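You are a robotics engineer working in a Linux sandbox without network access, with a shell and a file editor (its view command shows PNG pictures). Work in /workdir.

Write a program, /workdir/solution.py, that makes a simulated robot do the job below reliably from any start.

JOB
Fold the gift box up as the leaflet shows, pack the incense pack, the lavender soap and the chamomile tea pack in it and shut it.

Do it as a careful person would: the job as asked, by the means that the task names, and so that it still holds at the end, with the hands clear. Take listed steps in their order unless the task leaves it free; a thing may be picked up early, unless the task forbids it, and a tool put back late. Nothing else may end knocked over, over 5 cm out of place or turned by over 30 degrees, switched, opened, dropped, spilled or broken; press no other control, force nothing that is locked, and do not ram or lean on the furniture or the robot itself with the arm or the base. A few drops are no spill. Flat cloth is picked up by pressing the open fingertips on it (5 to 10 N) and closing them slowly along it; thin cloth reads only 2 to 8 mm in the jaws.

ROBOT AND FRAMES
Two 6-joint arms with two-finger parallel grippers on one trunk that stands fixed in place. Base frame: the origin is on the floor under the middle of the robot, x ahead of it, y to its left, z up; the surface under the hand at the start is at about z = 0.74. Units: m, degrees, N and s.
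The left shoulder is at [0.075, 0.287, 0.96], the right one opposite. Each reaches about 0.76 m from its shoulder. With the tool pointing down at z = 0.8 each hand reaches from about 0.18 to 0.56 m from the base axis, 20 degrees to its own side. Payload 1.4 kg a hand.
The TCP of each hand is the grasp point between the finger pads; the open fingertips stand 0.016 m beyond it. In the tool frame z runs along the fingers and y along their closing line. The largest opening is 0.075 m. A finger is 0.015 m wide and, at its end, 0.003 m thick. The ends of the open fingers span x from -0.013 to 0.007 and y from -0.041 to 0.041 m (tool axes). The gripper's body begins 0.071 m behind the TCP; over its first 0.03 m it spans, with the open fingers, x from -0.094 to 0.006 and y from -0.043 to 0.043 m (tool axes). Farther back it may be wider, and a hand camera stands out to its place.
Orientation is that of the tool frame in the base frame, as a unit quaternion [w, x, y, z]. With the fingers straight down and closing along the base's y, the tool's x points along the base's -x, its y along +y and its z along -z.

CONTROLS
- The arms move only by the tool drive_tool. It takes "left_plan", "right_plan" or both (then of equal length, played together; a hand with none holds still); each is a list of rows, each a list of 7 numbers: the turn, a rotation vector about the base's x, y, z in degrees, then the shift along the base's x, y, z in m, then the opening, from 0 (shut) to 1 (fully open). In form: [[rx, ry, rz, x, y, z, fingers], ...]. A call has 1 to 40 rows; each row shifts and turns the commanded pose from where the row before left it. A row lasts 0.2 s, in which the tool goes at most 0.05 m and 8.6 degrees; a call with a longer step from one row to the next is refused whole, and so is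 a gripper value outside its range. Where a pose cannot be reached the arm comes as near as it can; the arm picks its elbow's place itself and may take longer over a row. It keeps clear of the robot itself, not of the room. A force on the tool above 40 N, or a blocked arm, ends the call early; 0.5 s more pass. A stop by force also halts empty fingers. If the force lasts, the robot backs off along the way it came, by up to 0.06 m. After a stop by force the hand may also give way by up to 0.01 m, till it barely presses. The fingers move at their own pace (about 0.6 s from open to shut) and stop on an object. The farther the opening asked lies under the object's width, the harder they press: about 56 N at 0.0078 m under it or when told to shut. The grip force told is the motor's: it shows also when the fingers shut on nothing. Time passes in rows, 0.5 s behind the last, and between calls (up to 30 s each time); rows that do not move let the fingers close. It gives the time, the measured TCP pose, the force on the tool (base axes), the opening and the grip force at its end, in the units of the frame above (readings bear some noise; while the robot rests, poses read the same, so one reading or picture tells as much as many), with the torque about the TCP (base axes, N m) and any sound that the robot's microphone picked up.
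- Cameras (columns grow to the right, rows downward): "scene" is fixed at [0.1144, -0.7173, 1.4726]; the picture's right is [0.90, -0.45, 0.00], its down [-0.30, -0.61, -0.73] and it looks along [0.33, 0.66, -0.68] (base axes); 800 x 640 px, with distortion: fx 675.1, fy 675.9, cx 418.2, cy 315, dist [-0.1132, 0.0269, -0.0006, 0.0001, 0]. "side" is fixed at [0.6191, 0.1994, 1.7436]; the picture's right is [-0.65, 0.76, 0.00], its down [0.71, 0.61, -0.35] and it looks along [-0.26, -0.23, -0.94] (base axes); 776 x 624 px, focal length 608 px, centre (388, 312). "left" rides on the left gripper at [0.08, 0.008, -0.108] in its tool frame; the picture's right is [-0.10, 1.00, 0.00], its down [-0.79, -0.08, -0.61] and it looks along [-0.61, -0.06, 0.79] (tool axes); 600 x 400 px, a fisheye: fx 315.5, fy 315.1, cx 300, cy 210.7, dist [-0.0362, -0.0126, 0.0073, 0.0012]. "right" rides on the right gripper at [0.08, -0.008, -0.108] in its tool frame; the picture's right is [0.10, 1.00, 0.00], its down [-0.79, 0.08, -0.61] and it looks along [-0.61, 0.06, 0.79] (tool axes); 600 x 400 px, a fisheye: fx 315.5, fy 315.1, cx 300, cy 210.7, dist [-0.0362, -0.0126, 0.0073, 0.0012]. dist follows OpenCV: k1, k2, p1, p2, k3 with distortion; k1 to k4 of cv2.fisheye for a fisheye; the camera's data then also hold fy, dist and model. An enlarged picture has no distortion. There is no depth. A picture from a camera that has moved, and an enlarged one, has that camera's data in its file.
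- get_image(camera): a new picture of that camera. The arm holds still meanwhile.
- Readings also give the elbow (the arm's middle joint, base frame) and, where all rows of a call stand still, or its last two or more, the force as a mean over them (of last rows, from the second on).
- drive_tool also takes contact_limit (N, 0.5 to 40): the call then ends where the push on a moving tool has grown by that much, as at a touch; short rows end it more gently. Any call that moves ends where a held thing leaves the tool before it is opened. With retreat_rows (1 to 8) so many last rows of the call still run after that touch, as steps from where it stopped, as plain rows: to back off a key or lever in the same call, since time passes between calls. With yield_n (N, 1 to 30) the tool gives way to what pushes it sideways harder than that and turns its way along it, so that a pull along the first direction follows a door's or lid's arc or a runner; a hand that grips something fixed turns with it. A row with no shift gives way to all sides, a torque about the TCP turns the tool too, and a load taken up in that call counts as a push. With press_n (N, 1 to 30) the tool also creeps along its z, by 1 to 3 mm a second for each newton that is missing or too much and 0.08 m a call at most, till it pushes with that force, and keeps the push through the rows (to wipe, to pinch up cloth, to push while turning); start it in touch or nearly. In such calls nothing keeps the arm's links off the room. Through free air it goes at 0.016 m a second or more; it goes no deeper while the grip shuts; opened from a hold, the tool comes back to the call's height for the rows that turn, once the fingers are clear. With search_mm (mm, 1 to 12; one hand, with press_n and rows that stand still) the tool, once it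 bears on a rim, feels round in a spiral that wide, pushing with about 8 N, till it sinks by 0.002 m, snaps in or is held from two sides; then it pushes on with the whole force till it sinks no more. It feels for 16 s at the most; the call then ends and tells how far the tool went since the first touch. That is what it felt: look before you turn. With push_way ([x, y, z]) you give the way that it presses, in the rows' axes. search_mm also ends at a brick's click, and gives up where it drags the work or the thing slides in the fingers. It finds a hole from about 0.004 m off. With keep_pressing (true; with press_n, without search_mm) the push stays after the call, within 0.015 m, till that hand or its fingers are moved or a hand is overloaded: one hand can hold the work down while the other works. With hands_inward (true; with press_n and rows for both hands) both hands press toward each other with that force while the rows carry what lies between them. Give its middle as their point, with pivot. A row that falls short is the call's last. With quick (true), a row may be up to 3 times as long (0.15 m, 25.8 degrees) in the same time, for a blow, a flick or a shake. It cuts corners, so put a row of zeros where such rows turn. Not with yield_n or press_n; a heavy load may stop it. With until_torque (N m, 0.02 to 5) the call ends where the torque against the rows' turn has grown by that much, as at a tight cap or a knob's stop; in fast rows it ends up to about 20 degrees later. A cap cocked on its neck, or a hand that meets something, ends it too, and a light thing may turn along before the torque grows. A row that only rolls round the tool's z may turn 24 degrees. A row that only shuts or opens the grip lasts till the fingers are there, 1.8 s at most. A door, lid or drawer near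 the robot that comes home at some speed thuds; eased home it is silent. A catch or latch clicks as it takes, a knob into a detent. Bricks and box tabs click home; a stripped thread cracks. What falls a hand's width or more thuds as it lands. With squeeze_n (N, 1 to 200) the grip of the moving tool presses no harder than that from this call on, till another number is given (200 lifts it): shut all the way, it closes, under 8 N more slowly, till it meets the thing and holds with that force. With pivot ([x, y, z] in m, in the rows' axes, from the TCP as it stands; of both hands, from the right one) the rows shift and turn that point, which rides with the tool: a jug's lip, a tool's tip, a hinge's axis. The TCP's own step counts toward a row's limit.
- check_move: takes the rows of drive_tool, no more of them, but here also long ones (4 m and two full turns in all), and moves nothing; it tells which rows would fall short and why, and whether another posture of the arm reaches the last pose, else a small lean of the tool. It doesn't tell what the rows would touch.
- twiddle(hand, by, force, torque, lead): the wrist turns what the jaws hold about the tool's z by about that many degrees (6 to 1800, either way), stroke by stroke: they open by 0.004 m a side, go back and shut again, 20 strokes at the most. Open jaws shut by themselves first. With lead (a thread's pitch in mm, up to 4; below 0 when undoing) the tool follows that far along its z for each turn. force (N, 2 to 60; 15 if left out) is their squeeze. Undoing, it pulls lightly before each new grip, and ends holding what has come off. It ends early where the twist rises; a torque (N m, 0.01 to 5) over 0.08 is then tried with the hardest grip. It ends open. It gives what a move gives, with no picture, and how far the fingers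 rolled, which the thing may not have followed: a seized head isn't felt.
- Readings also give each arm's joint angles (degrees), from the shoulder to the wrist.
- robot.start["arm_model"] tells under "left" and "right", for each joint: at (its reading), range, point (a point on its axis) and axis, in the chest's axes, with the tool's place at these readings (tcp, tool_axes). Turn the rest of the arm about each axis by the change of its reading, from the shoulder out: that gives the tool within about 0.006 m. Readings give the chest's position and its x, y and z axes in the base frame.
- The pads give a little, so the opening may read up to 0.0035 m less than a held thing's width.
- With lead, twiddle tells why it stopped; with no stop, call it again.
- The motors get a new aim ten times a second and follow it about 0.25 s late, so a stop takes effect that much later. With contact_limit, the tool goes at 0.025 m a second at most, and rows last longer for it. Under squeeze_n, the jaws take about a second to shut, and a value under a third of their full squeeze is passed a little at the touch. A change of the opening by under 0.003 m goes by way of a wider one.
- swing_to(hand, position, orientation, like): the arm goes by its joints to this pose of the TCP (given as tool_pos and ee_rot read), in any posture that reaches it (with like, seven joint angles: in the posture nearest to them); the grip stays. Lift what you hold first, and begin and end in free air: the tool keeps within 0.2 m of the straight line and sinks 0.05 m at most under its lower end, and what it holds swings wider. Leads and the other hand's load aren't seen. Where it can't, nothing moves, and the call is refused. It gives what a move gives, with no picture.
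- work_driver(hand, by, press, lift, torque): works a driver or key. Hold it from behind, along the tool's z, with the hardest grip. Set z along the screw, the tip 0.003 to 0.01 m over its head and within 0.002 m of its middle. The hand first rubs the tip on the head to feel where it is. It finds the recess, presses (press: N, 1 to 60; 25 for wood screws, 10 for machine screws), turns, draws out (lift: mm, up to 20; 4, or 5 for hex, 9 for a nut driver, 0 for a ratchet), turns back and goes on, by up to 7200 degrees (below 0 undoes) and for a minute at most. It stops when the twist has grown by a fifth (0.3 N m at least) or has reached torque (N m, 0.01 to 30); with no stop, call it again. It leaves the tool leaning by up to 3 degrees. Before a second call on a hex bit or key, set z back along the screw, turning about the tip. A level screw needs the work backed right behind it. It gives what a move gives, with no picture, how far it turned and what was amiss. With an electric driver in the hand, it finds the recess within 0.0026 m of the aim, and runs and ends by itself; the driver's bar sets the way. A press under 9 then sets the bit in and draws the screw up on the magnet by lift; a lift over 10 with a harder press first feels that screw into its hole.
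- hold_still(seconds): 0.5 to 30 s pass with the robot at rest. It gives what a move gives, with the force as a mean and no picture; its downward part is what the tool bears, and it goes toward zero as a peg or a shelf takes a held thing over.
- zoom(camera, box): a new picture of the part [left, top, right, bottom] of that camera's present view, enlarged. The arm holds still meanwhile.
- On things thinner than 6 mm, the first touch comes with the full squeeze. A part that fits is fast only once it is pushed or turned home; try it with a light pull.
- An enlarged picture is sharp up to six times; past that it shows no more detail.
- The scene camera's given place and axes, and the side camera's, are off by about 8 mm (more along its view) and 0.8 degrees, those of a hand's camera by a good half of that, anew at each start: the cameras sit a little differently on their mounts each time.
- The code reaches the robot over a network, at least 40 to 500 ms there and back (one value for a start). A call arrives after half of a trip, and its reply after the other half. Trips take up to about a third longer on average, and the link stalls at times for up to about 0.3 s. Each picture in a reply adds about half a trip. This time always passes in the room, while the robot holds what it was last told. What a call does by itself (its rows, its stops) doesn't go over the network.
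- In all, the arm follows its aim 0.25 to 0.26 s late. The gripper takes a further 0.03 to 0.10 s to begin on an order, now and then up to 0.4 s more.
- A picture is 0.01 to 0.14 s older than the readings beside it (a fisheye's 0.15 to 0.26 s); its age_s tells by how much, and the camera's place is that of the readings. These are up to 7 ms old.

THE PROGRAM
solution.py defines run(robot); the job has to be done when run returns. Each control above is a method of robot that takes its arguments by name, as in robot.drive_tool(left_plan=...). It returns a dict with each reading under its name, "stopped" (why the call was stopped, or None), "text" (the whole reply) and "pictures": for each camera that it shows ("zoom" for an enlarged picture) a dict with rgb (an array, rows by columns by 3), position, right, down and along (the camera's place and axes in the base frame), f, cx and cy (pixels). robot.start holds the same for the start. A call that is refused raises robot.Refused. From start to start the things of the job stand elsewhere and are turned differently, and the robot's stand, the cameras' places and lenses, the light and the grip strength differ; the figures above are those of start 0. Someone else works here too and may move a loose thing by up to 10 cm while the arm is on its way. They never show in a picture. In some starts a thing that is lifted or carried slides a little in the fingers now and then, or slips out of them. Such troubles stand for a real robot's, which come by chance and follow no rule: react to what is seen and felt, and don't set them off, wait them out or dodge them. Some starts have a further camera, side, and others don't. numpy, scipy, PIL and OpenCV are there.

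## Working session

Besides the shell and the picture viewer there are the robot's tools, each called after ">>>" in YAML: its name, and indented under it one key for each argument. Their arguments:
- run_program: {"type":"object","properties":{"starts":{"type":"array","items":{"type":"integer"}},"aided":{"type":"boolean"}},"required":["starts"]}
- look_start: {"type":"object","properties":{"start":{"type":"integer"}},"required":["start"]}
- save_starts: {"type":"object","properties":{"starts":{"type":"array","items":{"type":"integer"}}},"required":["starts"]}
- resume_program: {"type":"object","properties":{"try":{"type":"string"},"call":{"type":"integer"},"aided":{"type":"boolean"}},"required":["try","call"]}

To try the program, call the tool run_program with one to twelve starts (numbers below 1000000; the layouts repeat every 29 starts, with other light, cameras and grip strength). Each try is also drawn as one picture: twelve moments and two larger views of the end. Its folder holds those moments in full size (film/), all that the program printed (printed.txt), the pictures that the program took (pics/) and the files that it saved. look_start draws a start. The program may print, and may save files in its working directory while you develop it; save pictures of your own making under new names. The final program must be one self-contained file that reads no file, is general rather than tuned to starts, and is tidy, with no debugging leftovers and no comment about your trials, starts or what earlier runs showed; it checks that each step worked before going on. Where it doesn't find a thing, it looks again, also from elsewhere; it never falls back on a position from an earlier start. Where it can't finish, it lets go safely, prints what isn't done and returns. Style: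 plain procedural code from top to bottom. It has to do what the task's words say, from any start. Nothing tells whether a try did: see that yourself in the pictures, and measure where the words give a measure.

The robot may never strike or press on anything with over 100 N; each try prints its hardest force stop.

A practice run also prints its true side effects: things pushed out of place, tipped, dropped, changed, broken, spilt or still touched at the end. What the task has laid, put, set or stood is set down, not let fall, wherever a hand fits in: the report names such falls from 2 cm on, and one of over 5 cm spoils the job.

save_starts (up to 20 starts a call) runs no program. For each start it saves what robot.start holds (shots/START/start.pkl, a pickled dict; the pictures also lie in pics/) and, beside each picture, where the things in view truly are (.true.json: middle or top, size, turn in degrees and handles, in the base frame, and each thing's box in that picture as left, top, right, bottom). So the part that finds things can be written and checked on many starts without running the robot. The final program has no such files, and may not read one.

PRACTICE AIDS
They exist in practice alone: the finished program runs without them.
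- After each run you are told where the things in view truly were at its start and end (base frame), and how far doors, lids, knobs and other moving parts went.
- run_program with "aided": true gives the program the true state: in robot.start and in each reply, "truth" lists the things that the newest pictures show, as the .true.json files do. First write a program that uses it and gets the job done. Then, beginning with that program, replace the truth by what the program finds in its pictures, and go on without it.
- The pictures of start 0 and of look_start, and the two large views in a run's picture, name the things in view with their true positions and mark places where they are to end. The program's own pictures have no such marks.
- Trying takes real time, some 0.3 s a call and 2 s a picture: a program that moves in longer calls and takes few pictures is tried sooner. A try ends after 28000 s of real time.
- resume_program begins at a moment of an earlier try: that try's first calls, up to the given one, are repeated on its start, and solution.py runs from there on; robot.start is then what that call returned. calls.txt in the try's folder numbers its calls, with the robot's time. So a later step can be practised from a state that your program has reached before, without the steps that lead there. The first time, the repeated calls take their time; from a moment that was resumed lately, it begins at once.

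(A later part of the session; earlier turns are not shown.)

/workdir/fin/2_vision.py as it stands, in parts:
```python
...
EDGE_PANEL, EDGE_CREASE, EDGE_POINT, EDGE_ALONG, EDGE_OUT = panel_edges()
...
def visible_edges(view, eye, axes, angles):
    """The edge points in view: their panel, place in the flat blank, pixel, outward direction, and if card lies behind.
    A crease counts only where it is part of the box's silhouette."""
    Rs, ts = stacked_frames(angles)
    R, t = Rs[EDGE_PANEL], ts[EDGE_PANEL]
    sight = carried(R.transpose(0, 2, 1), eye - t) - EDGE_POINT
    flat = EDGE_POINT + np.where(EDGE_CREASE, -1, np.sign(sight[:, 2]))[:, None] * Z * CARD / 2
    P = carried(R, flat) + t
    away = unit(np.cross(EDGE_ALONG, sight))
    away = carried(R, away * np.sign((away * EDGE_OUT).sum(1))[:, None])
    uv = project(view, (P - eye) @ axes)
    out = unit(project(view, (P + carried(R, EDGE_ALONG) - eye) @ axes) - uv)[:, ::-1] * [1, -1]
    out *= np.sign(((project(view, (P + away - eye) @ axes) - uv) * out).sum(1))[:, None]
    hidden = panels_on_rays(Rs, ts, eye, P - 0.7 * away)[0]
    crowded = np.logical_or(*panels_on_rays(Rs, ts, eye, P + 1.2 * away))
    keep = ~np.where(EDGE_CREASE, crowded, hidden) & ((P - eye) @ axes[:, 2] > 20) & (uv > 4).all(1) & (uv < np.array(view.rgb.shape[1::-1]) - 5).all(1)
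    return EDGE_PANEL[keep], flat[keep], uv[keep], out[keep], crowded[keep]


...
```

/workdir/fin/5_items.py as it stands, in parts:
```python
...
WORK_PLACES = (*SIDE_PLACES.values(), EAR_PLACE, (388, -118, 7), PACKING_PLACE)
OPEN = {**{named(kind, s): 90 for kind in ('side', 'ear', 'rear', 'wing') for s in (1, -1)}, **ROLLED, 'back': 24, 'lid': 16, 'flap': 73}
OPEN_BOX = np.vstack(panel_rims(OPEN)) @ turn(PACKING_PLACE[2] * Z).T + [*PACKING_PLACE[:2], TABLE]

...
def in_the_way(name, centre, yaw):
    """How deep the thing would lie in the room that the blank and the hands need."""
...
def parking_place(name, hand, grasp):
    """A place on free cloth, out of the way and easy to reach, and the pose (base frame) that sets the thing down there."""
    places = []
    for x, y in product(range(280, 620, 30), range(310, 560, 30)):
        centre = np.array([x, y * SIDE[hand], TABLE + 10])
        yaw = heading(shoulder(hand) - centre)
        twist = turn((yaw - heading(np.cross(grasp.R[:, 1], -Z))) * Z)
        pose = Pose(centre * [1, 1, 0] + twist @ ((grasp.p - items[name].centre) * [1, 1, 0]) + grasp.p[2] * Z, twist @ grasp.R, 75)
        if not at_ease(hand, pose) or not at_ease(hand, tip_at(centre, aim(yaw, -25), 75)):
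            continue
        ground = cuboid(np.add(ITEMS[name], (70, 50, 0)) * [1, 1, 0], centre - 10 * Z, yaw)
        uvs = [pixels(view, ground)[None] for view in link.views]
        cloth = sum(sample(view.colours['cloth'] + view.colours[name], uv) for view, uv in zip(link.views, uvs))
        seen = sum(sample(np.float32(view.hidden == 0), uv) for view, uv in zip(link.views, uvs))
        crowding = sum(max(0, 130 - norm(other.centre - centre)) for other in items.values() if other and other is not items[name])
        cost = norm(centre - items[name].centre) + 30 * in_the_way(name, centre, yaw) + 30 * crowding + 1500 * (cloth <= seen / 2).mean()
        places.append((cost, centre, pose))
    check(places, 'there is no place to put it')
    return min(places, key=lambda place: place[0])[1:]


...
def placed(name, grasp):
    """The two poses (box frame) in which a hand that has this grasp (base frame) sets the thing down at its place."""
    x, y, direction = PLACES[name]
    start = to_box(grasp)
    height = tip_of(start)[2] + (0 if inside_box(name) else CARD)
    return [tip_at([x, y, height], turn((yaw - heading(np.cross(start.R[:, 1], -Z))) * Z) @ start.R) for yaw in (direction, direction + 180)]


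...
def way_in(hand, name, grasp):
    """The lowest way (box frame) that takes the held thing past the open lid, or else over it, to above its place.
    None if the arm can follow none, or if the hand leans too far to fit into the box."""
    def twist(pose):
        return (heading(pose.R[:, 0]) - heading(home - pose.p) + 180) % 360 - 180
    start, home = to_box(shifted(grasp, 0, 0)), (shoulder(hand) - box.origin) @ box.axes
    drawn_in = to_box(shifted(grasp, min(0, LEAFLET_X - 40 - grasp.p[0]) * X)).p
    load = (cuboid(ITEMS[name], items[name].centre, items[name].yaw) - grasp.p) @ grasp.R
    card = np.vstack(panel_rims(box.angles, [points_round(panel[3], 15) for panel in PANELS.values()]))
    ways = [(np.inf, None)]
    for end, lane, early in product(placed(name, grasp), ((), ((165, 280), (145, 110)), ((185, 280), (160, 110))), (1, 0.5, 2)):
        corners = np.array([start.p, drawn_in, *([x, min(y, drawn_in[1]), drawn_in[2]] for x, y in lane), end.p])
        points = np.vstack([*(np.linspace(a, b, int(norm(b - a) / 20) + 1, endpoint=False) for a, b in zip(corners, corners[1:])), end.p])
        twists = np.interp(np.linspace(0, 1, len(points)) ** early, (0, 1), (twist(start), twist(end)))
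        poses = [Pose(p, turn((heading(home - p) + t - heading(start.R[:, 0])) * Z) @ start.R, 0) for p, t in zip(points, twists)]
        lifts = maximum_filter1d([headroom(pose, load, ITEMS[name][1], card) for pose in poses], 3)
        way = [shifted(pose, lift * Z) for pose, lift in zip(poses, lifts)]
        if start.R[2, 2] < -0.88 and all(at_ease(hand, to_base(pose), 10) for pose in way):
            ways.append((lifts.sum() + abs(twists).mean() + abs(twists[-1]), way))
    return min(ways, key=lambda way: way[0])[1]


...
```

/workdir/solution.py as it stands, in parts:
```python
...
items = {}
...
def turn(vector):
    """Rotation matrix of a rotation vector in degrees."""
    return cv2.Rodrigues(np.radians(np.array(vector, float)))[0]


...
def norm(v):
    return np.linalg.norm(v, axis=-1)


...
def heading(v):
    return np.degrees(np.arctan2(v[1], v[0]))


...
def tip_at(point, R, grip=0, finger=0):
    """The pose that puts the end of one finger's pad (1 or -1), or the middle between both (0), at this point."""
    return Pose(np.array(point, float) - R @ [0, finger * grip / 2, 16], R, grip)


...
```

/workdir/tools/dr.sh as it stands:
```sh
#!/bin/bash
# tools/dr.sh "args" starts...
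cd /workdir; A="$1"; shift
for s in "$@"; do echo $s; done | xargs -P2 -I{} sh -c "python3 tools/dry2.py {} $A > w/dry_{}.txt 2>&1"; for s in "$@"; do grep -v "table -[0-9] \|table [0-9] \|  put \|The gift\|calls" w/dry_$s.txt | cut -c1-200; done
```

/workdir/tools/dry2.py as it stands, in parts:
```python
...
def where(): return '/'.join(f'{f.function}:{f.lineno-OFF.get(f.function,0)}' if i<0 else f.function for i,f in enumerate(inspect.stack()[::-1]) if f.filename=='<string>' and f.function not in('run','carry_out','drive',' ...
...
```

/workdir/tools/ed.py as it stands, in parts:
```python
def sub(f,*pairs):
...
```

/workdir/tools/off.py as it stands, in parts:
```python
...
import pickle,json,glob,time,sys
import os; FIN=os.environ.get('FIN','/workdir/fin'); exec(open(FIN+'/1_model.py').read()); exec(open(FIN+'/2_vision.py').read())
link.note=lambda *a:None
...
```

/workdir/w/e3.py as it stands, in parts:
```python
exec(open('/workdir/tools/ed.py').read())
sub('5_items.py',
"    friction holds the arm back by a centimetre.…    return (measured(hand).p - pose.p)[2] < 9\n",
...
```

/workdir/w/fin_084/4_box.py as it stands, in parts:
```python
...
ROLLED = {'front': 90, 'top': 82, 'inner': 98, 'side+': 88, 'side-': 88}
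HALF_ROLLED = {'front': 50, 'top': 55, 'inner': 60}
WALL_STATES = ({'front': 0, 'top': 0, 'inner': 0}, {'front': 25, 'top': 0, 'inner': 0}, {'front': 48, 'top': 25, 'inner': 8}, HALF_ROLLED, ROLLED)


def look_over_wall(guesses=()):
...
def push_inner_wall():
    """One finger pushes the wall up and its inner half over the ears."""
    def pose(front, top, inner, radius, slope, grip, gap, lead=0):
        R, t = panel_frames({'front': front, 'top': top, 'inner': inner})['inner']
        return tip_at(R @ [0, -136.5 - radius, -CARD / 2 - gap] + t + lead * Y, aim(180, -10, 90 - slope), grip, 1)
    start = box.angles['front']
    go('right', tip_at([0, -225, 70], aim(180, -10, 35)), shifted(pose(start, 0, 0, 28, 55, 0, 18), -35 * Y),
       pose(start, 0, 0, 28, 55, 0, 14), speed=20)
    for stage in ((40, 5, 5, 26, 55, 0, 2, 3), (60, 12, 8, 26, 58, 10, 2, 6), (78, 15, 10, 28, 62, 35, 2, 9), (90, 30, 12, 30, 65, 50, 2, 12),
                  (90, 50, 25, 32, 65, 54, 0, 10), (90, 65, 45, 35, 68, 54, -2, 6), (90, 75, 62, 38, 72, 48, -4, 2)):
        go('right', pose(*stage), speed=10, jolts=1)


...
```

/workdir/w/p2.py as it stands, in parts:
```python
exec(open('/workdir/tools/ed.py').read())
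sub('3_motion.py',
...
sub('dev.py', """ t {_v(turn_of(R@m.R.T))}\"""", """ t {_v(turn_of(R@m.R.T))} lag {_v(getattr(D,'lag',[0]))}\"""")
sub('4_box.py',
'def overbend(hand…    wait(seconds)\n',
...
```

```bash
cd /workdir; time tools/dr.sh "skip" 2 6 23 13 19
```

```text
start 2
  47 /7 drag_box/drag_stroke/ask  plate 12 ('hand3', 'plate', 'left', 4)
  48 /4 drag_box/drag_stroke/ask  plate 11 ('hand3', 'plate', 'left', 0)
  way ince right [ 611. -345.] tilt 25 (26, '46 46 46 47 47 47 47 48 84 85 85 82 80', 44, -180) 0.4
  70 /2 pack/carry_in/ask  box 14 ('item', 'rear+', 'right', 0)
  way lave left [516. 310.] tilt 15 (22, '47 47 47 64 92 96 94 87 84 84 84', 162, 90) 0.3
  way cham left [366. 369.] tilt 15 (31, '47 47 47 47 47 47 73 97 100 101 102 97 85 84 65 78', 168, 90) 0.5
start 6
  way ince right [ 631. -321.] tilt 25 (26, '47 47 47 47 47 47 47 48 85 85 86 82 80', 50, 180) 0.5
  52 /2 pack/carry_in/ask  box 14 ('item', 'rear+', 'right', 0)
  way lave left [336. 428.] tilt 15 (31, '46 46 46 46 46 46 46 46 69 91 91 85 84 84 84 79', 176, 90) 0.4
  way cham left [465. 378.] tilt 15 (29, '46 46 46 46 46 46 46 46 78 110 110 84 83 62 78', 165, 90) 0.4
start 23
  way ince right [ 486. -429.] tilt 15 (26, '46 47 47 47 47 48 48 48 85 85 85 74 80', 12, -180) 0.4
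  63 /2 pack/carry_in/ask  box 14 ('item', 'rear-', 'right', 0)
  way lave left [551. 335.] tilt 15 (24, '46 46 46 46 46 67 82 83 84 84 84 84', 165, 90) 0.3
  way cham left [336. 369.] tilt 15 (33, '46 46 46 46 46 46 46 71 96 99 101 102 97 85 84 65 78', 171, 90) 0.4
start 13
  way ince left [603. 428.] tilt 25 (32, '47 47 47 47 47 47 71 120 154 154 151 127 114 87 84 84', 176, 180) 0.4
  92 /2 pack/carry_in/ask  box 14 ('item', 'rear+', 'right', 0)
  way lave right [ 336. -428.] tilt 15 (22, '47 47 47 47 47 48 48 85 85 85 85', 38, -90) 0.4
  way cham right [ 576. -340.] tilt 15 (21, '47 47 47 47 47 48 76 86 86 86 86', 32, -90) 0.3
start 19
  way ince right [ 426. -488.] tilt 15 (28, '46 47 47 47 47 47 48 48 48 84 85 85 74 80', -4, 180) 0.4
  81 /2 pack/carry_in/ask  box 14 ('item', 'rear-', 'right', 0)
  way lave right [ 603. -310.] tilt 25 (21, '46 46 46 47 47 47 63 85 85 85 85', 70, -90) 0.4
  way cham left [516. 310.] tilt 15 (25, '46 46 46 82 99 101 99 100 97 85 84 65 78', 160, 90) 0.4
real	0m21.046s
user	0m35.300s
sys	0m0.340s
```

```bash
cd /workdir; for n in 423 1181 1223 1536 1676 1719 1742; do sed -n ${n}p solution.py; done; python3 - <<'E'
exec(open('tools/ed.py').read())
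sub('2_vision.py','''    keep = ~np.where(EDGE_CREASE, crowded, hidden) & ((P - eye) @ axes[:, 2] > 20) & (uv > 4).all(1) & (uv < np.array(view.rgb.shape[1::-1]) - 5).all(1)
''','''    in_frame = ((P - eye) @ axes[:, 2] > 20) & (uv > 4).all(1) & (uv < np.array(view.rgb.shape[1::-1]) - 5).all(1)
    keep = in_frame & ~np.where(EDGE_CREASE, crowded, hidden)
''')
sub('4_box.py','''WALL_STATES = ({'front': 0, 'top': 0, 'inner': 0}, {'front': 25, 'top': 0, 'inner': 0}, {'front': 48, 'top': 25, 'inner': 8}, HALF_ROLLED, ROLLED)
''','''WALL_STATES = ({'front': 0, 'top': 0, 'inner': 0}, {'front': 25, 'top': 0, 'inner': 0}, {'front': 48, 'top': 25, 'inner': 8},
               HALF_ROLLED, ROLLED)
''','''(78, 15, 10, 28, 62, 35, 2, 9), (90, 30, 12, 30, 65, 50, 2, 12),
                  (90, 50, 25, 32, 65, 54, 0, 10), (90, 65, 45, 35, 68, 54, -2, 6), (90, 75, 62, 38, 72, 48, -4, 2)):''','''(78, 15, 10, 28, 62, 35, 2, 9),
                  (90, 30, 12, 30, 65, 50, 2, 12), (90, 50, 25, 32, 65, 54, 0, 10), (90, 65, 45, 35, 68, 54, -2, 6),
                  (90, 75, 62, 38, 72, 48, -4, 2)):''')
sub('5_items.py',''''back': 24, 'lid': 16, 'flap': 73}''','''
        'back': 24, 'lid': 16, 'flap': 73}''','''**ROLLED, 
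''','''**ROLLED,
''','''        cost = norm(centre - items[name].centre) + 30 * in_the_way(name, centre, yaw) + 30 * crowding + 1500 * (cloth <= seen / 2).mean()
''','''        off_cloth = (cloth <= seen / 2).mean()
        cost = norm(centre - items[name].centre) + 30 * in_the_way(name, centre, yaw) + 30 * crowding + 1500 * off_cloth
''','''    return [tip_at([x, y, height], turn((yaw - heading(np.cross(start.R[:, 1], -Z))) * Z) @ start.R) for yaw in (direction, direction + 180)]
''','''    twist = direction - heading(np.cross(start.R[:, 1], -Z))
    return [tip_at([x, y, height], turn((twist + flip) * Z) @ start.R) for flip in (0, 180)]
''','''        points = np.vstack([*(np.linspace(a, b, int(norm(b - a) / 20) + 1, endpoint=False) for a, b in zip(corners, corners[1:])), end.p])
''','''        legs = [np.linspace(a, b, int(norm(b - a) / 20) + 1, endpoint=False) for a, b in zip(corners, corners[1:])]
        points = np.vstack([*legs, end.p])
''')
E
./build.sh; tools/dr.sh "" 5 | head; cp -r fin w/fin_085
```

```text
    keep = ~np.where(EDGE_CREASE, crowded, hidden) & ((P - eye) @ axes[:, 2] > 20) & (uv > 4).all(1) & (uv < np.array(view.rgb.shape[1::-1]) - 5).all(1)
WALL_STATES = ({'front': 0, 'top': 0, 'inner': 0}, {'front': 25, 'top': 0, 'inner': 0}, {'front': 48, 'top': 25, 'inner': 8}, HALF_ROLLED, ROLLED)
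    for stage in ((40, 5, 5, 26, 55, 0, 2, 3), (60, 12, 8, 26, 58, 10, 2, 6), (78, 15, 10, 28, 62, 35, 2, 9), (90, 30, 12, 30, 65, 50, 2, 12),
OPEN = {**{named(kind, s): 90 for kind in ('side', 'ear', 'rear', 'wing') for s in (1, -1)}, **ROLLED, 'back': 24, 'lid': 16, 'flap': 73}
        cost = norm(centre - items[name].centre) + 30 * in_the_way(name, centre, yaw) + 30 * crowding + 1500 * (cloth <= seen / 2).mean()
    return [tip_at([x, y, height], turn((yaw - heading(np.cross(start.R[:, 1], -Z))) * Z) @ start.R) for yaw in (direction, direction + 180)]
        points = np.vstack([*(np.linspace(a, b, int(norm(b - a) / 20) + 1, endpoint=False) for a, b in zip(corners, corners[1:])), end.p])
start 5
  way ince right [ 576. -369.] tilt 15 (26, '46 46 47 47 47 47 48 48 85 86 85 81 80', 38, 180) 0.3
  304 /2 pack/carry_in/ask  box 14 ('item', 'rear-', 'right', 0)
  way lave left [601. 239.] tilt 25 (21, '49 70 70 96 117 132 130 125 113 84 78', 146, 90) 0.3
  way cham left [496. 309.] tilt 15 (25, '46 46 46 46 64 83 104 105 96 84 83 65 78', 160, 90) 0.3
```

>>> run_program:
  starts: [406,407,408,409,410,411,412,413,414,415,416,417]
  aided: true

```text
start 406: the program ran to its end; ended at 1026 s after 529 calls; force stops 0; side effects: none; picture: runs/085_start406/film.png
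truly, at the start (base frame, m): gift box middle [0.364, -0.056, 0.741], turned 33.0 degrees; incense pack middle [0.469, -0.406, 0.75], turned 24.0 degrees; gift box inside top [0.363, -0.055, 0.743], turned 33.0 degrees; lavender soap middle [0.507, 0.303, 0.75], turned 108.0 degrees; chamomile tea pack middle [0.577, 0.122, 0.75], turned -52.0 degrees; gift box left front ear middle [0.325, -0.209, 0.741], turned to -0.0 degrees (shut 90.0, open 0.0); gift box front wall middle [0.421, -0.145, 0.741], turned to -0.0 degrees (shut 90.0, open 0.0); gift box wall top middle [0.436, -0.168, 0.741], turned to -0.0 degrees (shut 90.0, open 0.0); gift box left side middle [0.267, -0.119, 0.741], turned to 0.0 degrees (shut 90.0, open 0.0); gift box inner wall middle [0.451, -0.191, 0.741], turned to 0.0 degrees (shut 90.0, open 0.0); gift box right front ear middle [0.519, -0.084, 0.741], turned to -0.0 degrees (shut 90.0, open 0.0); gift box left back ear middle [0.21, -0.03, 0.741], turned to 0.0 degrees (shut 90.0, open 0.0); gift box back wall middle [0.306, 0.033, 0.741], turned to -0.0 degrees (shut 90.0, open 0.0); gift box right side middle [0.461, 0.007, 0.741], turned to 0.0 degrees (shut 90.0, open 0.0); leaflet middle [0.683, -0.161, 0.873], turned -94.0 degrees; gift box right back ear middle [0.404, 0.095, 0.741], turned to 0.0 degrees (shut 90.0, open 0.0)
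truly, at the end (base frame, m): gift box middle [0.38, -0.042, 0.741], turned 9.0 degrees; incense pack middle [0.372, 0.011, 0.753], turned 8.0 degrees; gift box inside top [0.38, -0.04, 0.743], turned 9.0 degrees; lavender soap middle [0.422, -0.052, 0.753], turned 99.0 degrees; chamomile tea pack middle [0.346, -0.058, 0.753], turned -81.0 degrees; gift box left front ear middle [0.331, -0.129, 0.766], turned to 89.6 degrees (shut 90.0, open 0.0); gift box wall top middle [0.392, -0.12, 0.79], turned to 79.6 degrees (shut 90.0, open 0.0); gift box front wall middle [0.393, -0.123, 0.766], turned to 89.5 degrees (shut 90.0, open 0.0); gift box inner wall middle [0.392, -0.116, 0.767], turned to 99.4 degrees (shut 90.0, open 0.0); gift box lid flap middle [0.391, -0.111, 0.765], turned to 85.3 degrees (shut 90.0, open 0.0); gift box left side middle [0.29, -0.056, 0.766], turned to 89.9 degrees (shut 90.0, open 0.0); gift box left lid wing middle [0.293, -0.051, 0.768], turned to 88.8 degrees (shut 90.0, open 0.0); gift box right front ear middle [0.454, -0.11, 0.766], turned to 89.6 degrees (shut 90.0, open 0.0); gift box lid middle [0.379, -0.035, 0.787], turned to 94.5 degrees (shut 90.0, open 0.0); gift box back wall middle [0.367, 0.04, 0.766], turned to 87.5 degrees (shut 90.0, open 0.0); gift box left back ear middle [0.304, 0.025, 0.766], turned to 89.4 degrees (shut 90.0, open 0.0)
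truly, parts that move: gift box left front ear turns from 90 (shut) to 0 (open) degrees: -0 at the start, -27.1 to 147.8 on the way, 89.6 at the end; gift box front wall turns from 90 (shut) to 0 (open) degrees: -0 at the start, -2 to 90.6 on the way, 89.5 at the end; gift box wall top turns from 90 (shut) to 0 (open) degrees: -0 at the start, -0.1 to 98.2 on the way, 79.6 at the end; gift box left side turns from 90 (shut) to 0 (open) degrees: 0 at the start, 0 to 147.4 on the way, 89.9 at the end; gift box inner wall turns from 90 (shut) to 0 (open) degrees: 0 at the start, 0 to 108.5 on the way, 99.4 at the end; gift box right front ear turns from 90 (shut) to 0 (open) degrees: -0 at the start, -32 to 149.9 on the way, 89.6 at the end; gift box left back ear turns from 90 (shut) to 0 (open) degrees: 0 at the start, -27.5 to 149.2 on the way, 89.4 at the end; gift box back wall turns from 90 (shut) to 0 (open) degrees: -0 at the start, -1.7 to 90.5 on the way, 87.5 at the end
The gift box is folded, packed and shut.

start 407: the program ran to its end; ended at 1195 s after 545 calls; force stops 0; side effects: none; picture: runs/085_start407/film.png
truly, at the start (base frame, m): gift box middle [0.319, -0.168, 0.741], turned 20.0 degrees; incense pack middle [0.575, -0.393, 0.75], turned 175.0 degrees; gift box inside top [0.318, -0.167, 0.743], turned 20.0 degrees; lavender soap middle [0.322, 0.242, 0.75], turned -42.0 degrees; chamomile tea pack middle [0.468, 0.146, 0.75], turned 41.0 degrees; gift box lid middle [0.247, 0.025, 0.741], turned to 0.0 degrees (shut 90.0, open 0.0); gift box front wall middle [0.356, -0.267, 0.741], turned to -0.0 degrees (shut 90.0, open 0.0); gift box wall top middle [0.365, -0.293, 0.741], turned to -0.0 degrees (shut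 90.0, open 0.0); gift box right lid wing middle [0.345, 0.065, 0.741], turned to 0.0 degrees (shut 90.0, open 0.0); gift box back wall middle [0.282, -0.069, 0.741], turned to -0.0 degrees (shut 90.0, open 0.0); gift box inner wall middle [0.375, -0.318, 0.741], turned to 0.0 degrees (shut 90.0, open 0.0); gift box left front ear middle [0.248, -0.309, 0.741], turned to -0.0 degrees (shut 90.0, open 0.0); gift box lid flap middle [0.214, 0.115, 0.741], turned to 0.0 degrees (shut 90.0, open 0.0); gift box left side middle [0.21, -0.208, 0.741], turned to 0.0 degrees (shut 90.0, open 0.0); gift box left lid wing middle [0.147, -0.008, 0.741], turned to 0.0 degrees (shut 90.0, open 0.0); gift box right back ear middle [0.391, -0.029, 0.741], turned to 0.0 degrees (shut 90.0, open 0.0)
truly, at the end (base frame, m): gift box middle [0.377, -0.049, 0.741], turned 11.0 degrees; lavender soap middle [0.42, -0.056, 0.753], turned -79.0 degrees; chamomile tea pack middle [0.347, -0.07, 0.753], turned -78.0 degrees; gift box left front ear middle [0.332, -0.138, 0.766], turned to 89.6 degrees (shut 90.0, open 0.0); gift box wall top middle [0.393, -0.126, 0.79], turned to 81.6 degrees (shut 90.0, open 0.0); gift box front wall middle [0.394, -0.129, 0.766], turned to 89.5 degrees (shut 90.0, open 0.0); gift box inner wall middle [0.392, -0.122, 0.767], turned to 97.5 degrees (shut 90.0, open 0.0); gift box lid flap middle [0.391, -0.118, 0.764], turned to 85.1 degrees (shut 90.0, open 0.0); gift box left side middle [0.288, -0.067, 0.766], turned to 89.6 degrees (shut 90.0, open 0.0); gift box left lid wing middle [0.291, -0.062, 0.768], turned to 88.7 degrees (shut 90.0, open 0.0); gift box right front ear middle [0.454, -0.113, 0.766], turned to 89.6 degrees (shut 90.0, open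 0.0); gift box lid middle [0.376, -0.042, 0.787], turned to 94.6 degrees (shut 90.0, open 0.0); gift box back wall middle [0.361, 0.032, 0.766], turned to 87.5 degrees (shut 90.0, open 0.0); gift box left back ear middle [0.299, 0.015, 0.766], turned to 89.4 degrees (shut 90.0, open 0.0); gift box right side middle [0.467, -0.031, 0.766], turned to 89.7 degrees (shut 90.0, open 0.0)
truly, parts that move: gift box lid turns from 90 (shut) to 0 (open) degrees: 0 at the start, -0.6 to 94.6 on the way, 94.6 at the end; gift box front wall turns from 90 (shut) to 0 (open) degrees: -0 at the start, -3.4 to 90.6 on the way, 89.5 at the end; gift box wall top turns from 90 (shut) to 0 (open) degrees: -0 at the start, -0.2 to 98.2 on the way, 81.6 at the end; gift box right lid wing turns from 90 (shut) to 0 (open) degrees: 0 at the start, -0.7 to 153.3 on the way, 87.8 at the end; gift box back wall turns from 90 (shut) to 0 (open) degrees: -0 at the start, -2.1 to 89.6 on the way, 87.5 at the end; gift box inner wall turns from 90 (shut) to 0 (open) degrees: 0 at the start, 0 to 100.3 on the way, 97.5 at the end; gift box left front ear turns from 90 (shut) to 0 (open) degrees: -0 at the start, -27.8 to 147.8 on the way, 89.6 at the end; gift box lid flap turns from 90 (shut) to 0 (open) degrees: 0 at the start, -18.3 to 123.1 on the way, 85.1 at the end
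The gift box is folded, packed and shut.

start 408: the program ran to its end; ended at 1213 s after 570 calls; force stops 0; side effects: none; picture: runs/085_start408/film.png
truly, at the start (base frame, m): gift box middle [0.264, -0.024, 0.741], turned 17.0 degrees; incense pack middle [0.617, -0.342, 0.75], turned 22.0 degrees; gift box inside top [0.263, -0.023, 0.743], turned 17.0 degrees; lavender soap middle [0.484, 0.299, 0.75], turned -2.0 degrees; chamomile tea pack middle [0.359, 0.354, 0.75], turned -130.0 degrees; gift box front wall middle [0.295, -0.125, 0.741], turned to -0.0 degrees (shut 90.0, open 0.0); gift box wall top middle [0.304, -0.151, 0.741], turned to -0.0 degrees (shut 90.0, open 0.0); gift box inner wall middle [0.312, -0.177, 0.741], turned to -0.0 degrees (shut 90.0, open 0.0); gift box right front ear middle [0.406, -0.092, 0.741], turned to -0.0 degrees (shut 90.0, open 0.0); gift box right side middle [0.374, 0.01, 0.741], turned to 0.0 degrees (shut 90.0, open 0.0); gift box left front ear middle [0.186, -0.161, 0.741], turned to -0.0 degrees (shut 90.0, open 0.0); gift box right lid wing middle [0.302, 0.207, 0.741], turned to 0.0 degrees (shut 90.0, open 0.0); gift box left side middle [0.153, -0.059, 0.741], turned to 0.0 degrees (shut 90.0, open 0.0); gift box right back ear middle [0.343, 0.111, 0.741], turned to 0.0 degrees (shut 90.0, open 0.0); gift box lid middle [0.202, 0.173, 0.741], turned to -0.0 degrees (shut 90.0, open 0.0); gift box back wall middle [0.232, 0.077, 0.741], turned to -0.0 degrees (shut 90.0, open 0.0)
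truly, at the end (base frame, m): gift box middle [0.373, -0.044, 0.741], turned 10.0 degrees; incense pack middle [0.364, 0.01, 0.753], turned 10.0 degrees; gift box inside top [0.373, -0.043, 0.743], turned 10.0 degrees; lavender soap middle [0.415, -0.053, 0.753], turned -80.0 degrees; chamomile tea pack middle [0.339, -0.064, 0.753], turned 101.0 degrees; gift box left front ear middle [0.325, -0.132, 0.766], turned to 89.6 degrees (shut 90.0, open 0.0); gift box wall top middle [0.386, -0.122, 0.79], turned to 80.9 degrees (shut 90.0, open 0.0); gift box front wall middle [0.387, -0.125, 0.766], turned to 89.5 degrees (shut 90.0, open 0.0); gift box inner wall middle [0.386, -0.118, 0.767], turned to 98.2 degrees (shut 90.0, open 0.0); gift box lid flap middle [0.385, -0.113, 0.764], turned to 85.0 degrees (shut 90.0, open 0.0); gift box left side middle [0.283, -0.06, 0.766], turned to 89.8 degrees (shut 90.0, open 0.0); gift box left lid wing middle [0.286, -0.055, 0.768], turned to 88.2 degrees (shut 90.0, open 0.0); gift box right front ear middle [0.448, -0.111, 0.766], turned to 89.6 degrees (shut 90.0, open 0.0); gift box lid middle [0.372, -0.037, 0.786], turned to 94.7 degrees (shut 90.0, open 0.0); gift box back wall middle [0.359, 0.037, 0.766], turned to 87.5 degrees (shut 90.0, open 0.0); gift box right back ear middle [0.423, 0.044, 0.766], turned to 89.4 degrees (shut 90.0, open 0.0)
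truly, parts that move: gift box front wall turns from 90 (shut) to 0 (open) degrees: -0 at the start, -1.9 to 90.6 on the way, 89.5 at the end; gift box wall top turns from 90 (shut) to 0 (open) degrees: -0 at the start, -0.3 to 97.8 on the way, 80.9 at the end; gift box inner wall turns from 90 (shut) to 0 (open) degrees: -0 at the start, -0 to 110.6 on the way, 98.2 at the end; gift box right front ear turns from 90 (shut) to 0 (open) degrees: -0 at the start, -38.3 to 149.8 on the way, 89.6 at the end; gift box right side turns from 90 (shut) to 0 (open) degrees: 0 at the start, -0.2 to 150.6 on the way, 89.8 at the end; gift box left front ear turns from 90 (shut) to 0 (open) degrees: -0 at the start, -27.8 to 147.5 on the way, 89.6 at the end; gift box right lid wing turns from 90 (shut) to 0 (open) degrees: 0 at the start, -0.5 to 152.9 on the way, 87.8 at the end; gift box left side turns from 90 (shut) to 0 (open) degrees: 0 at the start, 0 to 147.9 on the way, 89.8 at the end
The gift box is folded, packed and shut.

start 409: the program ran to its end; ended at 1198 s after 587 calls; force stops 0; side effects: none; picture: runs/085_start409/film.png
truly, at the start (base frame, m): gift box middle [0.325, -0.016, 0.741], turned -16.0 degrees; incense pack middle [0.434, -0.3, 0.75], turned 123.0 degrees; gift box inside top [0.325, -0.014, 0.743], turned -16.0 degrees; lavender soap middle [0.629, 0.373, 0.75], turned 83.0 degrees; chamomile tea pack middle [0.529, 0.24, 0.75], turned -53.0 degrees; gift box front wall middle [0.295, -0.118, 0.741], turned to -0.0 degrees (shut 90.0, open 0.0); gift box wall top middle [0.288, -0.144, 0.741], turned to -0.0 degrees (shut 90.0, open 0.0); gift box left front ear middle [0.184, -0.087, 0.741], turned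 to -0.0 degrees (shut 90.0, open 0.0); gift box left side middle [0.214, 0.016, 0.741], turned to 0.0 degrees (shut 90.0, open 0.0); gift box inner wall middle [0.28, -0.17, 0.741], turned to 0.0 degrees (shut 90.0, open 0.0); gift box right front ear middle [0.406, -0.151, 0.741], turned to -0.0 degrees (shut 90.0, open 0.0); gift box right side middle [0.436, -0.048, 0.741], turned to 0.0 degrees (shut 90.0, open 0.0); gift box back wall middle [0.354, 0.086, 0.741], turned to -0.0 degrees (shut 90.0, open 0.0); gift box left back ear middle [0.243, 0.117, 0.741], turned to 0.0 degrees (shut 90.0, open 0.0); gift box right back ear middle [0.465, 0.053, 0.741], turned to 0.0 degrees (shut 90.0, open 0.0); gift box lid middle [0.382, 0.182, 0.741], turned to 0.0 degrees (shut 90.0, open 0.0)
truly, at the end (base frame, m): gift box middle [0.385, -0.045, 0.741], turned 11.0 degrees; gift box inside top [0.384, -0.043, 0.743], turned 11.0 degrees; lavender soap middle [0.425, -0.051, 0.753], turned -79.0 degrees; chamomile tea pack middle [0.351, -0.066, 0.753], turned -79.0 degrees; gift box left front ear middle [0.339, -0.134, 0.766], turned to 89.6 degrees (shut 90.0, open 0.0); gift box wall top middle [0.4, -0.122, 0.79], turned to 79.6 degrees (shut 90.0, open 0.0); gift box front wall middle [0.4, -0.125, 0.766], turned to 89.5 degrees (shut 90.0, open 0.0); gift box inner wall middle [0.399, -0.118, 0.767], turned to 99.5 degrees (shut 90.0, open 0.0); gift box lid flap middle [0.398, -0.113, 0.764], turned to 85.0 degrees (shut 90.0, open 0.0); gift box left side middle [0.295, -0.062, 0.766], turned to 89.8 degrees (shut 90.0, open 0.0); gift box left lid wing middle [0.298, -0.057, 0.768], turned to 87.9 degrees (shut 90.0, open 0.0); gift box lid middle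 [0.383, -0.038, 0.786], turned to 94.7 degrees (shut 90.0, open 0.0); gift box back wall middle [0.369, 0.036, 0.766], turned to 87.5 degrees (shut 90.0, open 0.0); gift box left back ear middle [0.306, 0.02, 0.766], turned to 89.4 degrees (shut 90.0, open 0.0); gift box right back ear middle [0.433, 0.045, 0.766], turned to 89.4 degrees (shut 90.0, open 0.0); teal t-shirt middle [0.309, -0.672, 0.789]
truly, parts that move: gift box front wall turns from 90 (shut) to 0 (open) degrees: -0 at the start, -3.3 to 90.6 on the way, 89.5 at the end; gift box wall top turns from 90 (shut) to 0 (open) degrees: -0 at the start, -0.1 to 97.8 on the way, 79.6 at the end; gift box left front ear turns from 90 (shut) to 0 (open) degrees: -0 at the start, -27.8 to 148.9 on the way, 89.6 at the end; gift box left side turns from 90 (shut) to 0 (open) degrees: 0 at the start, 0 to 148.2 on the way, 89.8 at the end; gift box inner wall turns from 90 (shut) to 0 (open) degrees: 0 at the start, 0 to 109.8 on the way, 99.5 at the end; gift box right front ear turns from 90 (shut) to 0 (open) degrees: -0 at the start, -28.8 to 148.9 on the way, 89.6 at the end; gift box right side turns from 90 (shut) to 0 (open) degrees: 0 at the start, 0 to 148.4 on the way, 89.7 at the end; gift box back wall turns from 90 (shut) to 0 (open) degrees: -0 at the start, -2.1 to 90.2 on the way, 87.5 at the end
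The gift box is folded, packed and shut.

start 410: the program ran to its end; ended at 1085 s after 562 calls; force stops 0; side effects: none; picture: runs/085_start410/film.png
truly, at the start (base frame, m): gift box middle [0.412, -0.119, 0.741], turned -22.0 degrees; incense pack middle [0.607, -0.142, 0.75], turned 90.0 degrees; gift box inside top [0.412, -0.117, 0.743], turned -22.0 degrees; lavender soap middle [0.522, 0.397, 0.75], turned 76.0 degrees; chamomile tea pack middle [0.395, 0.322, 0.75], turned 87.0 degrees; gift box left side middle [0.304, -0.075, 0.741], turned to 0.0 degrees (shut 90.0, open 0.0); gift box left lid wing middle [0.393, 0.115, 0.741], turned to 0.0 degrees (shut 90.0, open 0.0); gift box left front ear middle [0.264, -0.175, 0.741], turned to -0.0 degrees (shut 90.0, open 0.0); gift box left back ear middle [0.344, 0.022, 0.741], turned to 0.0 degrees (shut 90.0, open 0.0); gift box front wall middle [0.372, -0.217, 0.741], turned to -0.0 degrees (shut 90.0, open 0.0); gift box wall top middle [0.362, -0.242, 0.741], turned to -0.0 degrees (shut 90.0, open 0.0); gift box back wall middle [0.451, -0.021, 0.741], turned to -0.0 degrees (shut 90.0, open 0.0); gift box lid middle [0.489, 0.073, 0.741], turned to 0.0 degrees (shut 90.0, open 0.0); gift box lid flap middle [0.525, 0.162, 0.741], turned to 0.0 degrees (shut 90.0, open 0.0); gift box inner wall middle [0.352, -0.267, 0.741], turned to 0.0 degrees (shut 90.0, open 0.0); gift box right side middle [0.519, -0.162, 0.741], turned to 0.0 degrees (shut 90.0, open 0.0)
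truly, at the end (base frame, m): gift box middle [0.385, -0.041, 0.741], turned 9.0 degrees; incense pack middle [0.377, 0.014, 0.753], turned 9.0 degrees; gift box inside top [0.385, -0.04, 0.743], turned 9.0 degrees; lavender soap middle [0.426, -0.054, 0.753], turned -82.0 degrees; chamomile tea pack middle [0.351, -0.063, 0.753], turned -80.0 degrees; gift box wall top middle [0.397, -0.119, 0.79], turned to 82.8 degrees (shut 90.0, open 0.0); gift box front wall middle [0.397, -0.122, 0.766], turned to 89.4 degrees (shut 90.0, open 0.0); gift box inner wall middle [0.396, -0.115, 0.767], turned to 96.3 degrees (shut 90.0, open 0.0); gift box lid flap middle [0.396, -0.111, 0.763], turned to 84.8 degrees (shut 90.0, open 0.0); gift box left side middle [0.294, -0.055, 0.766], turned to 89.8 degrees (shut 90.0, open 0.0); gift box left lid wing middle [0.297, -0.05, 0.768], turned to 87.8 degrees (shut 90.0, open 0.0); gift box right front ear middle [0.458, -0.109, 0.766], turned to 89.6 degrees (shut 90.0, open 0.0); gift box lid middle [0.384, -0.034, 0.786], turned to 94.9 degrees (shut 90.0, open 0.0); gift box back wall middle [0.372, 0.04, 0.766], turned to 87.5 degrees (shut 90.0, open 0.0); gift box left back ear middle [0.309, 0.026, 0.766], turned to 89.4 degrees (shut 90.0, open 0.0); gift box right back ear middle [0.437, 0.046, 0.766], turned to 89.4 degrees (shut 90.0, open 0.0)
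truly, parts that move: gift box left side turns from 90 (shut) to 0 (open) degrees: 0 at the start, 0 to 147.5 on the way, 89.8 at the end; gift box left lid wing turns from 90 (shut) to 0 (open) degrees: 0 at the start, 0 to 149.1 on the way, 87.8 at the end; gift box left front ear turns from 90 (shut) to 0 (open) degrees: -0 at the start, -27.2 to 148 on the way, 89.6 at the end; gift box left back ear turns from 90 (shut) to 0 (open) degrees: 0 at the start, -27.7 to 148.9 on the way, 89.4 at the end; gift box front wall turns from 90 (shut) to 0 (open) degrees: -0 at the start, -1.2 to 90.6 on the way, 89.4 at the end; gift box wall top turns from 90 (shut) to 0 (open) degrees: -0 at the start, -0.1 to 98 on the way, 82.8 at the end; gift box back wall turns from 90 (shut) to 0 (open) degrees: -0 at the start, -1.6 to 90.5 on the way, 87.5 at the end; gift box lid turns from 90 (shut) to 0 (open) degrees: 0 at the start, -1 to 94.9 on the way, 94.9 at the end
The gift box is folded, packed and shut.

start 411: the program ran to its end; ended at 1123 s after 565 calls; force stops 0; side effects: none; picture: runs/085_start411/film.png
truly, at the start (base frame, m): gift box middle [0.361, -0.039, 0.741], turned 6.0 degrees; incense pack middle [0.547, -0.284, 0.75], turned -116.0 degrees; gift box inside top [0.361, -0.037, 0.743], turned 6.0 degrees; lavender soap middle [0.608, 0.24, 0.75], turned -173.0 degrees; chamomile tea pack middle [0.499, 0.307, 0.75], turned -33.0 degrees; gift box front wall middle [0.371, -0.144, 0.741], turned to -0.0 degrees (shut 90.0, open 0.0); gift box left front ear middle [0.257, -0.157, 0.741], turned to -0.0 degrees (shut 90.0, open 0.0); gift box wall top middle [0.374, -0.172, 0.741], turned to -0.0 degrees (shut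 90.0, open 0.0); gift box left side middle [0.246, -0.051, 0.741], turned to 0.0 degrees (shut 90.0, open 0.0); gift box inner wall middle [0.377, -0.198, 0.741], turned to 0.0 degrees (shut 90.0, open 0.0); gift box right front ear middle [0.487, -0.135, 0.741], turned to -0.0 degrees (shut 90.0, open 0.0); gift box back wall middle [0.35, 0.066, 0.741], turned to -0.0 degrees (shut 90.0, open 0.0); gift box left back ear middle [0.236, 0.054, 0.741], turned to 0.0 degrees (shut 90.0, open 0.0); gift box right side middle [0.476, -0.028, 0.741], turned to 0.0 degrees (shut 90.0, open 0.0); gift box right back ear middle [0.465, 0.077, 0.741], turned to 0.0 degrees (shut 90.0, open 0.0); gift box lid flap middle [0.331, 0.262, 0.741], turned to 0.0 degrees (shut 90.0, open 0.0)
truly, at the end (base frame, m): gift box middle [0.379, -0.044, 0.741], turned 12.0 degrees; incense pack middle [0.368, 0.009, 0.753], turned -169.0 degrees; gift box inside top [0.379, -0.043, 0.743], turned 12.0 degrees; lavender soap middle [0.42, -0.051, 0.753], turned 101.0 degrees; chamomile tea pack middle [0.349, -0.069, 0.753], turned -78.0 degrees; gift box left front ear middle [0.334, -0.134, 0.766], turned to 89.6 degrees (shut 90.0, open 0.0); gift box wall top middle [0.395, -0.121, 0.79], turned to 81.2 degrees (shut 90.0, open 0.0); gift box front wall middle [0.396, -0.125, 0.766], turned to 89.5 degrees (shut 90.0, open 0.0); gift box inner wall middle [0.395, -0.118, 0.767], turned to 97.8 degrees (shut 90.0, open 0.0); gift box lid flap middle [0.394, -0.113, 0.764], turned to 85.0 degrees (shut 90.0, open 0.0); gift box left side middle [0.29, -0.063, 0.766], turned to 89.6 degrees (shut 90.0, open 0.0); gift box left lid wing middle [0.293, -0.058, 0.768], turned to 88.0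 degrees (shut 90.0, open 0.0); gift box lid middle [0.378, -0.037, 0.787], turned to 94.7 degrees (shut 90.0, open 0.0); gift box back wall middle [0.363, 0.037, 0.766], turned to 87.5 degrees (shut 90.0, open 0.0); gift box left back ear middle [0.3, 0.019, 0.766], turned to 89.4 degrees (shut 90.0, open 0.0); gift box right back ear middle [0.427, 0.046, 0.766], turned to 89.4 degrees (shut 90.0, open 0.0)
truly, parts that move: gift box front wall turns from 90 (shut) to 0 (open) degrees: -0 at the start, -4.2 to 90.6 on the way, 89.5 at the end; gift box left front ear turns from 90 (shut) to 0 (open) degrees: -0 at the start, -28.2 to 148 on the way, 89.6 at the end; gift box wall top turns from 90 (shut) to 0 (open) degrees: -0 at the start, -0.2 to 97.7 on the way, 81.2 at the end; gift box left side turns from 90 (shut) to 0 (open) degrees: 0 at the start, 0 to 148.3 on the way, 89.6 at the end; gift box inner wall turns from 90 (shut) to 0 (open) degrees: 0 at the start, 0 to 109.3 on the way, 97.8 at the end; gift box right front ear turns from 90 (shut) to 0 (open) degrees: -0 at the start, -41.2 to 149.4 on the way, 89.6 at the end; gift box back wall turns from 90 (shut) to 0 (open) degrees: -0 at the start, -1.6 to 90.5 on the way, 87.5 at the end; gift box left back ear turns from 90 (shut) to 0 (open) degrees: 0 at the start, -28.7 to 148.7 on the way, 89.4 at the end
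The gift box is folded, packed and shut.

start 412: the program ran to its end; ended at 1102 s after 585 calls; force stops 0; side effects: none; picture: runs/085_start412/film.png
truly, at the start (base frame, m): gift box middle [0.309, -0.069, 0.741], turned 22.0 degrees; incense pack middle [0.638, -0.322, 0.75], turned 168.0 degrees; gift box inside top [0.309, -0.067, 0.743], turned 22.0 degrees; lavender soap middle [0.229, 0.347, 0.75], turned -73.0 degrees; chamomile tea pack middle [0.466, 0.374, 0.75], turned -74.0 degrees; gift box right lid wing middle [0.327, 0.165, 0.741], turned to 0.0 degrees (shut 90.0, open 0.0); gift box front wall middle [0.35, -0.166, 0.741], turned to -0.0 degrees (shut 90.0, open 0.0); gift box lid middle [0.231, 0.122, 0.741], turned to 0.0 degrees (shut 90.0, open 0.0); gift box wall top middle [0.36, -0.192, 0.741], turned to -0.0 degrees (shut 90.0, open 0.0); gift box right back ear middle [0.376, 0.073, 0.741], turned to 0.0 degrees (shut 90.0, open 0.0); gift box inner wall middle [0.371, -0.217, 0.741], turned to 0.0 degrees (shut 90.0, open 0.0); gift box left side middle [0.203, -0.113, 0.741], turned to 0.0 degrees (shut 90.0, open 0.0); gift box back wall middle [0.269, 0.029, 0.741], turned to -0.0 degrees (shut 90.0, open 0.0); gift box left front ear middle [0.244, -0.212, 0.741], turned to -0.0 degrees (shut 90.0, open 0.0); gift box lid flap middle [0.194, 0.211, 0.741], turned to 0.0 degrees (shut 90.0, open 0.0); gift box right side middle [0.416, -0.024, 0.741], turned to 0.0 degrees (shut 90.0, open 0.0)
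truly, at the end (base frame, m): gift box middle [0.386, -0.05, 0.741], turned 10.0 degrees; incense pack middle [0.376, 0.001, 0.753], turned -169.0 degrees; gift box inside top [0.386, -0.048, 0.743], turned 10.0 degrees; lavender soap middle [0.426, -0.054, 0.753], turned -80.0 degrees; chamomile tea pack middle [0.351, -0.07, 0.753], turned -79.0 degrees; gift box left front ear middle [0.338, -0.138, 0.766], turned to 89.6 degrees (shut 90.0, open 0.0); gift box wall top middle [0.399, -0.127, 0.79], turned to 79.5 degrees (shut 90.0, open 0.0); gift box front wall middle [0.4, -0.13, 0.766], turned to 89.5 degrees (shut 90.0, open 0.0); gift box inner wall middle [0.399, -0.123, 0.767], turned to 99.6 degrees (shut 90.0, open 0.0); gift box lid flap middle [0.398, -0.119, 0.764], turned to 85.2 degrees (shut 90.0, open 0.0); gift box left side middle [0.296, -0.066, 0.766], turned to 89.6 degrees (shut 90.0, open 0.0); gift box left lid wing middle [0.299, -0.06, 0.768], turned to 88.4 degrees (shut 90.0, open 0.0); gift box right front ear middle [0.461, -0.116, 0.766], turned to 89.6 degrees (shut 90.0, open 0.0); gift box lid middle [0.385, -0.043, 0.787], turned to 94.6 degrees (shut 90.0, open 0.0); gift box back wall middle [0.371, 0.032, 0.766], turned to 87.5 degrees (shut 90.0, open 0.0); gift box left back ear middle [0.309, 0.016, 0.766], turned to 89.4 degrees (shut 90.0, open 0.0)
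truly, parts that move: gift box right lid wing turns from 90 (shut) to 0 (open) degrees: 0 at the start, -0.4 to 152.8 on the way, 88.1 at the end; gift box front wall turns from 90 (shut) to 0 (open) degrees: -0 at the start, -2.3 to 90.6 on the way, 89.5 at the end; gift box lid turns from 90 (shut) to 0 (open) degrees: 0 at the start, -0.9 to 94.6 on the way, 94.6 at the end; gift box wall top turns from 90 (shut) to 0 (open) degrees: -0 at the start, -0.2 to 97.8 on the way, 79.5 at the end; gift box right back ear turns from 90 (shut) to 0 (open) degrees: 0 at the start, -27.8 to 149.8 on the way, 89.4 at the end; gift box inner wall turns from 90 (shut) to 0 (open) degrees: 0 at the start, 0 to 109.3 on the way, 99.6 at the end; gift box left side turns from 90 (shut) to 0 (open) degrees: 0 at the start, 0 to 147.4 on the way, 89.6 at the end; gift box back wall turns from 90 (shut) to 0 (open) degrees: -0 at the start, -3.1 to 90.5 on the way, 87.5 at the end
fold the far side up: the panel side+ slid out of the fingers
The gift box is folded, packed and shut.

start 413: the program ran to its end; ended at 1166 s after 579 calls; force stops 0; side effects: none; picture: runs/085_start413/film.png
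truly, at the start (base frame, m): gift box middle [0.43, -0.194, 0.741], turned 16.0 degrees; incense pack middle [0.512, -0.454, 0.75], turned 154.0 degrees; gift box inside top [0.429, -0.192, 0.743], turned 16.0 degrees; lavender soap middle [0.605, 0.142, 0.75], turned -29.0 degrees; chamomile tea pack middle [0.438, 0.267, 0.75], turned 171.0 degrees; gift box lid flap middle [0.345, 0.096, 0.741], turned to 0.0 degrees (shut 90.0, open 0.0); gift box lid middle [0.372, 0.004, 0.741], turned to 0.0 degrees (shut 90.0, open 0.0); gift box left lid wing middle [0.27, -0.023, 0.741], turned to 0.0 degrees (shut 90.0, open 0.0); gift box left back ear middle [0.289, -0.126, 0.741], turned to 0.0 degrees (shut 90.0, open 0.0); gift box right lid wing middle [0.472, 0.037, 0.741], turned to 0.0 degrees (shut 90.0, open 0.0); gift box left side middle [0.319, -0.227, 0.741], turned to 0.0 degrees (shut 90.0, open 0.0); gift box back wall middle [0.4, -0.093, 0.741], turned to -0.0 degrees (shut 90.0, open 0.0); gift box left front ear middle [0.349, -0.33, 0.741], turned to -0.0 degrees (shut 90.0, open 0.0); gift box right back ear middle [0.511, -0.061, 0.741], turned to 0.0 degrees (shut 90.0, open 0.0); gift box front wall middle [0.46, -0.296, 0.741], turned to -0.0 degrees (shut 90.0, open 0.0); gift box wall top middle [0.467, -0.322, 0.741], turned to -0.0 degrees (shut 90.0, open 0.0)
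truly, at the end (base frame, m): gift box middle [0.384, -0.042, 0.741], turned 11.0 degrees; incense pack middle [0.374, 0.013, 0.753], turned -169.0 degrees; gift box inside top [0.384, -0.04, 0.743], turned 11.0 degrees; lavender soap middle [0.423, -0.048, 0.753], turned -79.0 degrees; chamomile tea pack middle [0.351, -0.064, 0.753], turned 102.0 degrees; gift box left front ear middle [0.338, -0.131, 0.766], turned to 89.6 degrees (shut 90.0, open 0.0); gift box wall top middle [0.4, -0.119, 0.79], turned to 89.6 degrees (shut 90.0, open 0.0); gift box front wall middle [0.4, -0.122, 0.766], turned to 89.4 degrees (shut 90.0, open 0.0); gift box inner wall middle [0.399, -0.115, 0.766], turned to 89.6 degrees (shut 90.0, open 0.0); gift box lid flap middle [0.398, -0.111, 0.763], turned to 84.8 degrees (shut 90.0, open 0.0); gift box left side middle [0.294, -0.06, 0.766], turned to 89.8 degrees (shut 90.0, open 0.0); gift box left lid wing middle [0.297, -0.054, 0.768], turned to 88.0 degrees (shut 90.0, open 0.0); gift box right front ear middle [0.461, -0.106, 0.766], turned to 89.6 degrees (shut 90.0, open 0.0); gift box lid middle [0.383, -0.035, 0.786], turned to 94.9 degrees (shut 90.0, open 0.0); gift box back wall middle [0.368, 0.039, 0.766], turned to 87.5 degrees (shut 90.0, open 0.0); gift box left back ear middle [0.305, 0.022, 0.766], turned to 89.4 degrees (shut 90.0, open 0.0)
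truly, parts that move: gift box lid flap turns from 90 (shut) to 0 (open) degrees: 0 at the start, -17.7 to 123.6 on the way, 84.8 at the end; gift box lid turns from 90 (shut) to 0 (open) degrees: 0 at the start, -1 to 94.9 on the way, 94.9 at the end; gift box left lid wing turns from 90 (shut) to 0 (open) degrees: 0 at the start, 0 to 149.9 on the way, 88 at the end; gift box left back ear turns from 90 (shut) to 0 (open) degrees: 0 at the start, -23.3 to 147.9 on the way, 89.4 at the end; gift box right lid wing turns from 90 (shut) to 0 (open) degrees: 0 at the start, -0.2 to 153.8 on the way, 88 at the end; gift box left side turns from 90 (shut) to 0 (open) degrees: 0 at the start, 0 to 146 on the way, 89.8 at the end; gift box back wall turns from 90 (shut) to 0 (open) degrees: -0 at the start, -3.4 to 90.5 on the way, 87.5 at the end; gift box left front ear turns from 90 (shut) to 0 (open) degrees: -0 at the start, -22.9 to 148.9 on the way, 89.6 at the end
The gift box is folded, packed and shut.

start 414: the program ran to its end; ended at 1163 s after 606 calls; force stops 0; side effects: none; picture: runs/085_start414/film.png
truly, at the start (base frame, m): gift box middle [0.466, -0.063, 0.741], turned 0.0 degrees; incense pack middle [0.674, -0.307, 0.75], turned -110.0 degrees; gift box inside top [0.466, -0.062, 0.743], turned 0.0 degrees; lavender soap middle [0.602, 0.245, 0.75], turned -53.0 degrees; chamomile tea pack middle [0.407, 0.349, 0.75], turned 97.0 degrees; teal t-shirt middle [0.409, -0.672, 0.789]; rope basket middle [0.417, -0.695, 0.78], turned -90.0 degrees; gift box left front ear middle [0.35, -0.171, 0.741], turned to -0.0 degrees (shut 90.0, open 0.0); gift box inner wall middle [0.465, -0.223, 0.741], turned to 0.0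 degrees (shut 90.0, open 0.0); gift box lid flap middle [0.466, 0.239, 0.741], turned to 0.0 degrees (shut 90.0, open 0.0); gift box wall top middle [0.465, -0.196, 0.741], turned to -0.0 degrees (shut 90.0, open 0.0); gift box front wall middle [0.465, -0.169, 0.741], turned to -0.0 degrees (shut 90.0, open 0.0); gift box left lid wing middle [0.361, 0.146, 0.741], turned to 0.0 degrees (shut 90.0, open 0.0)
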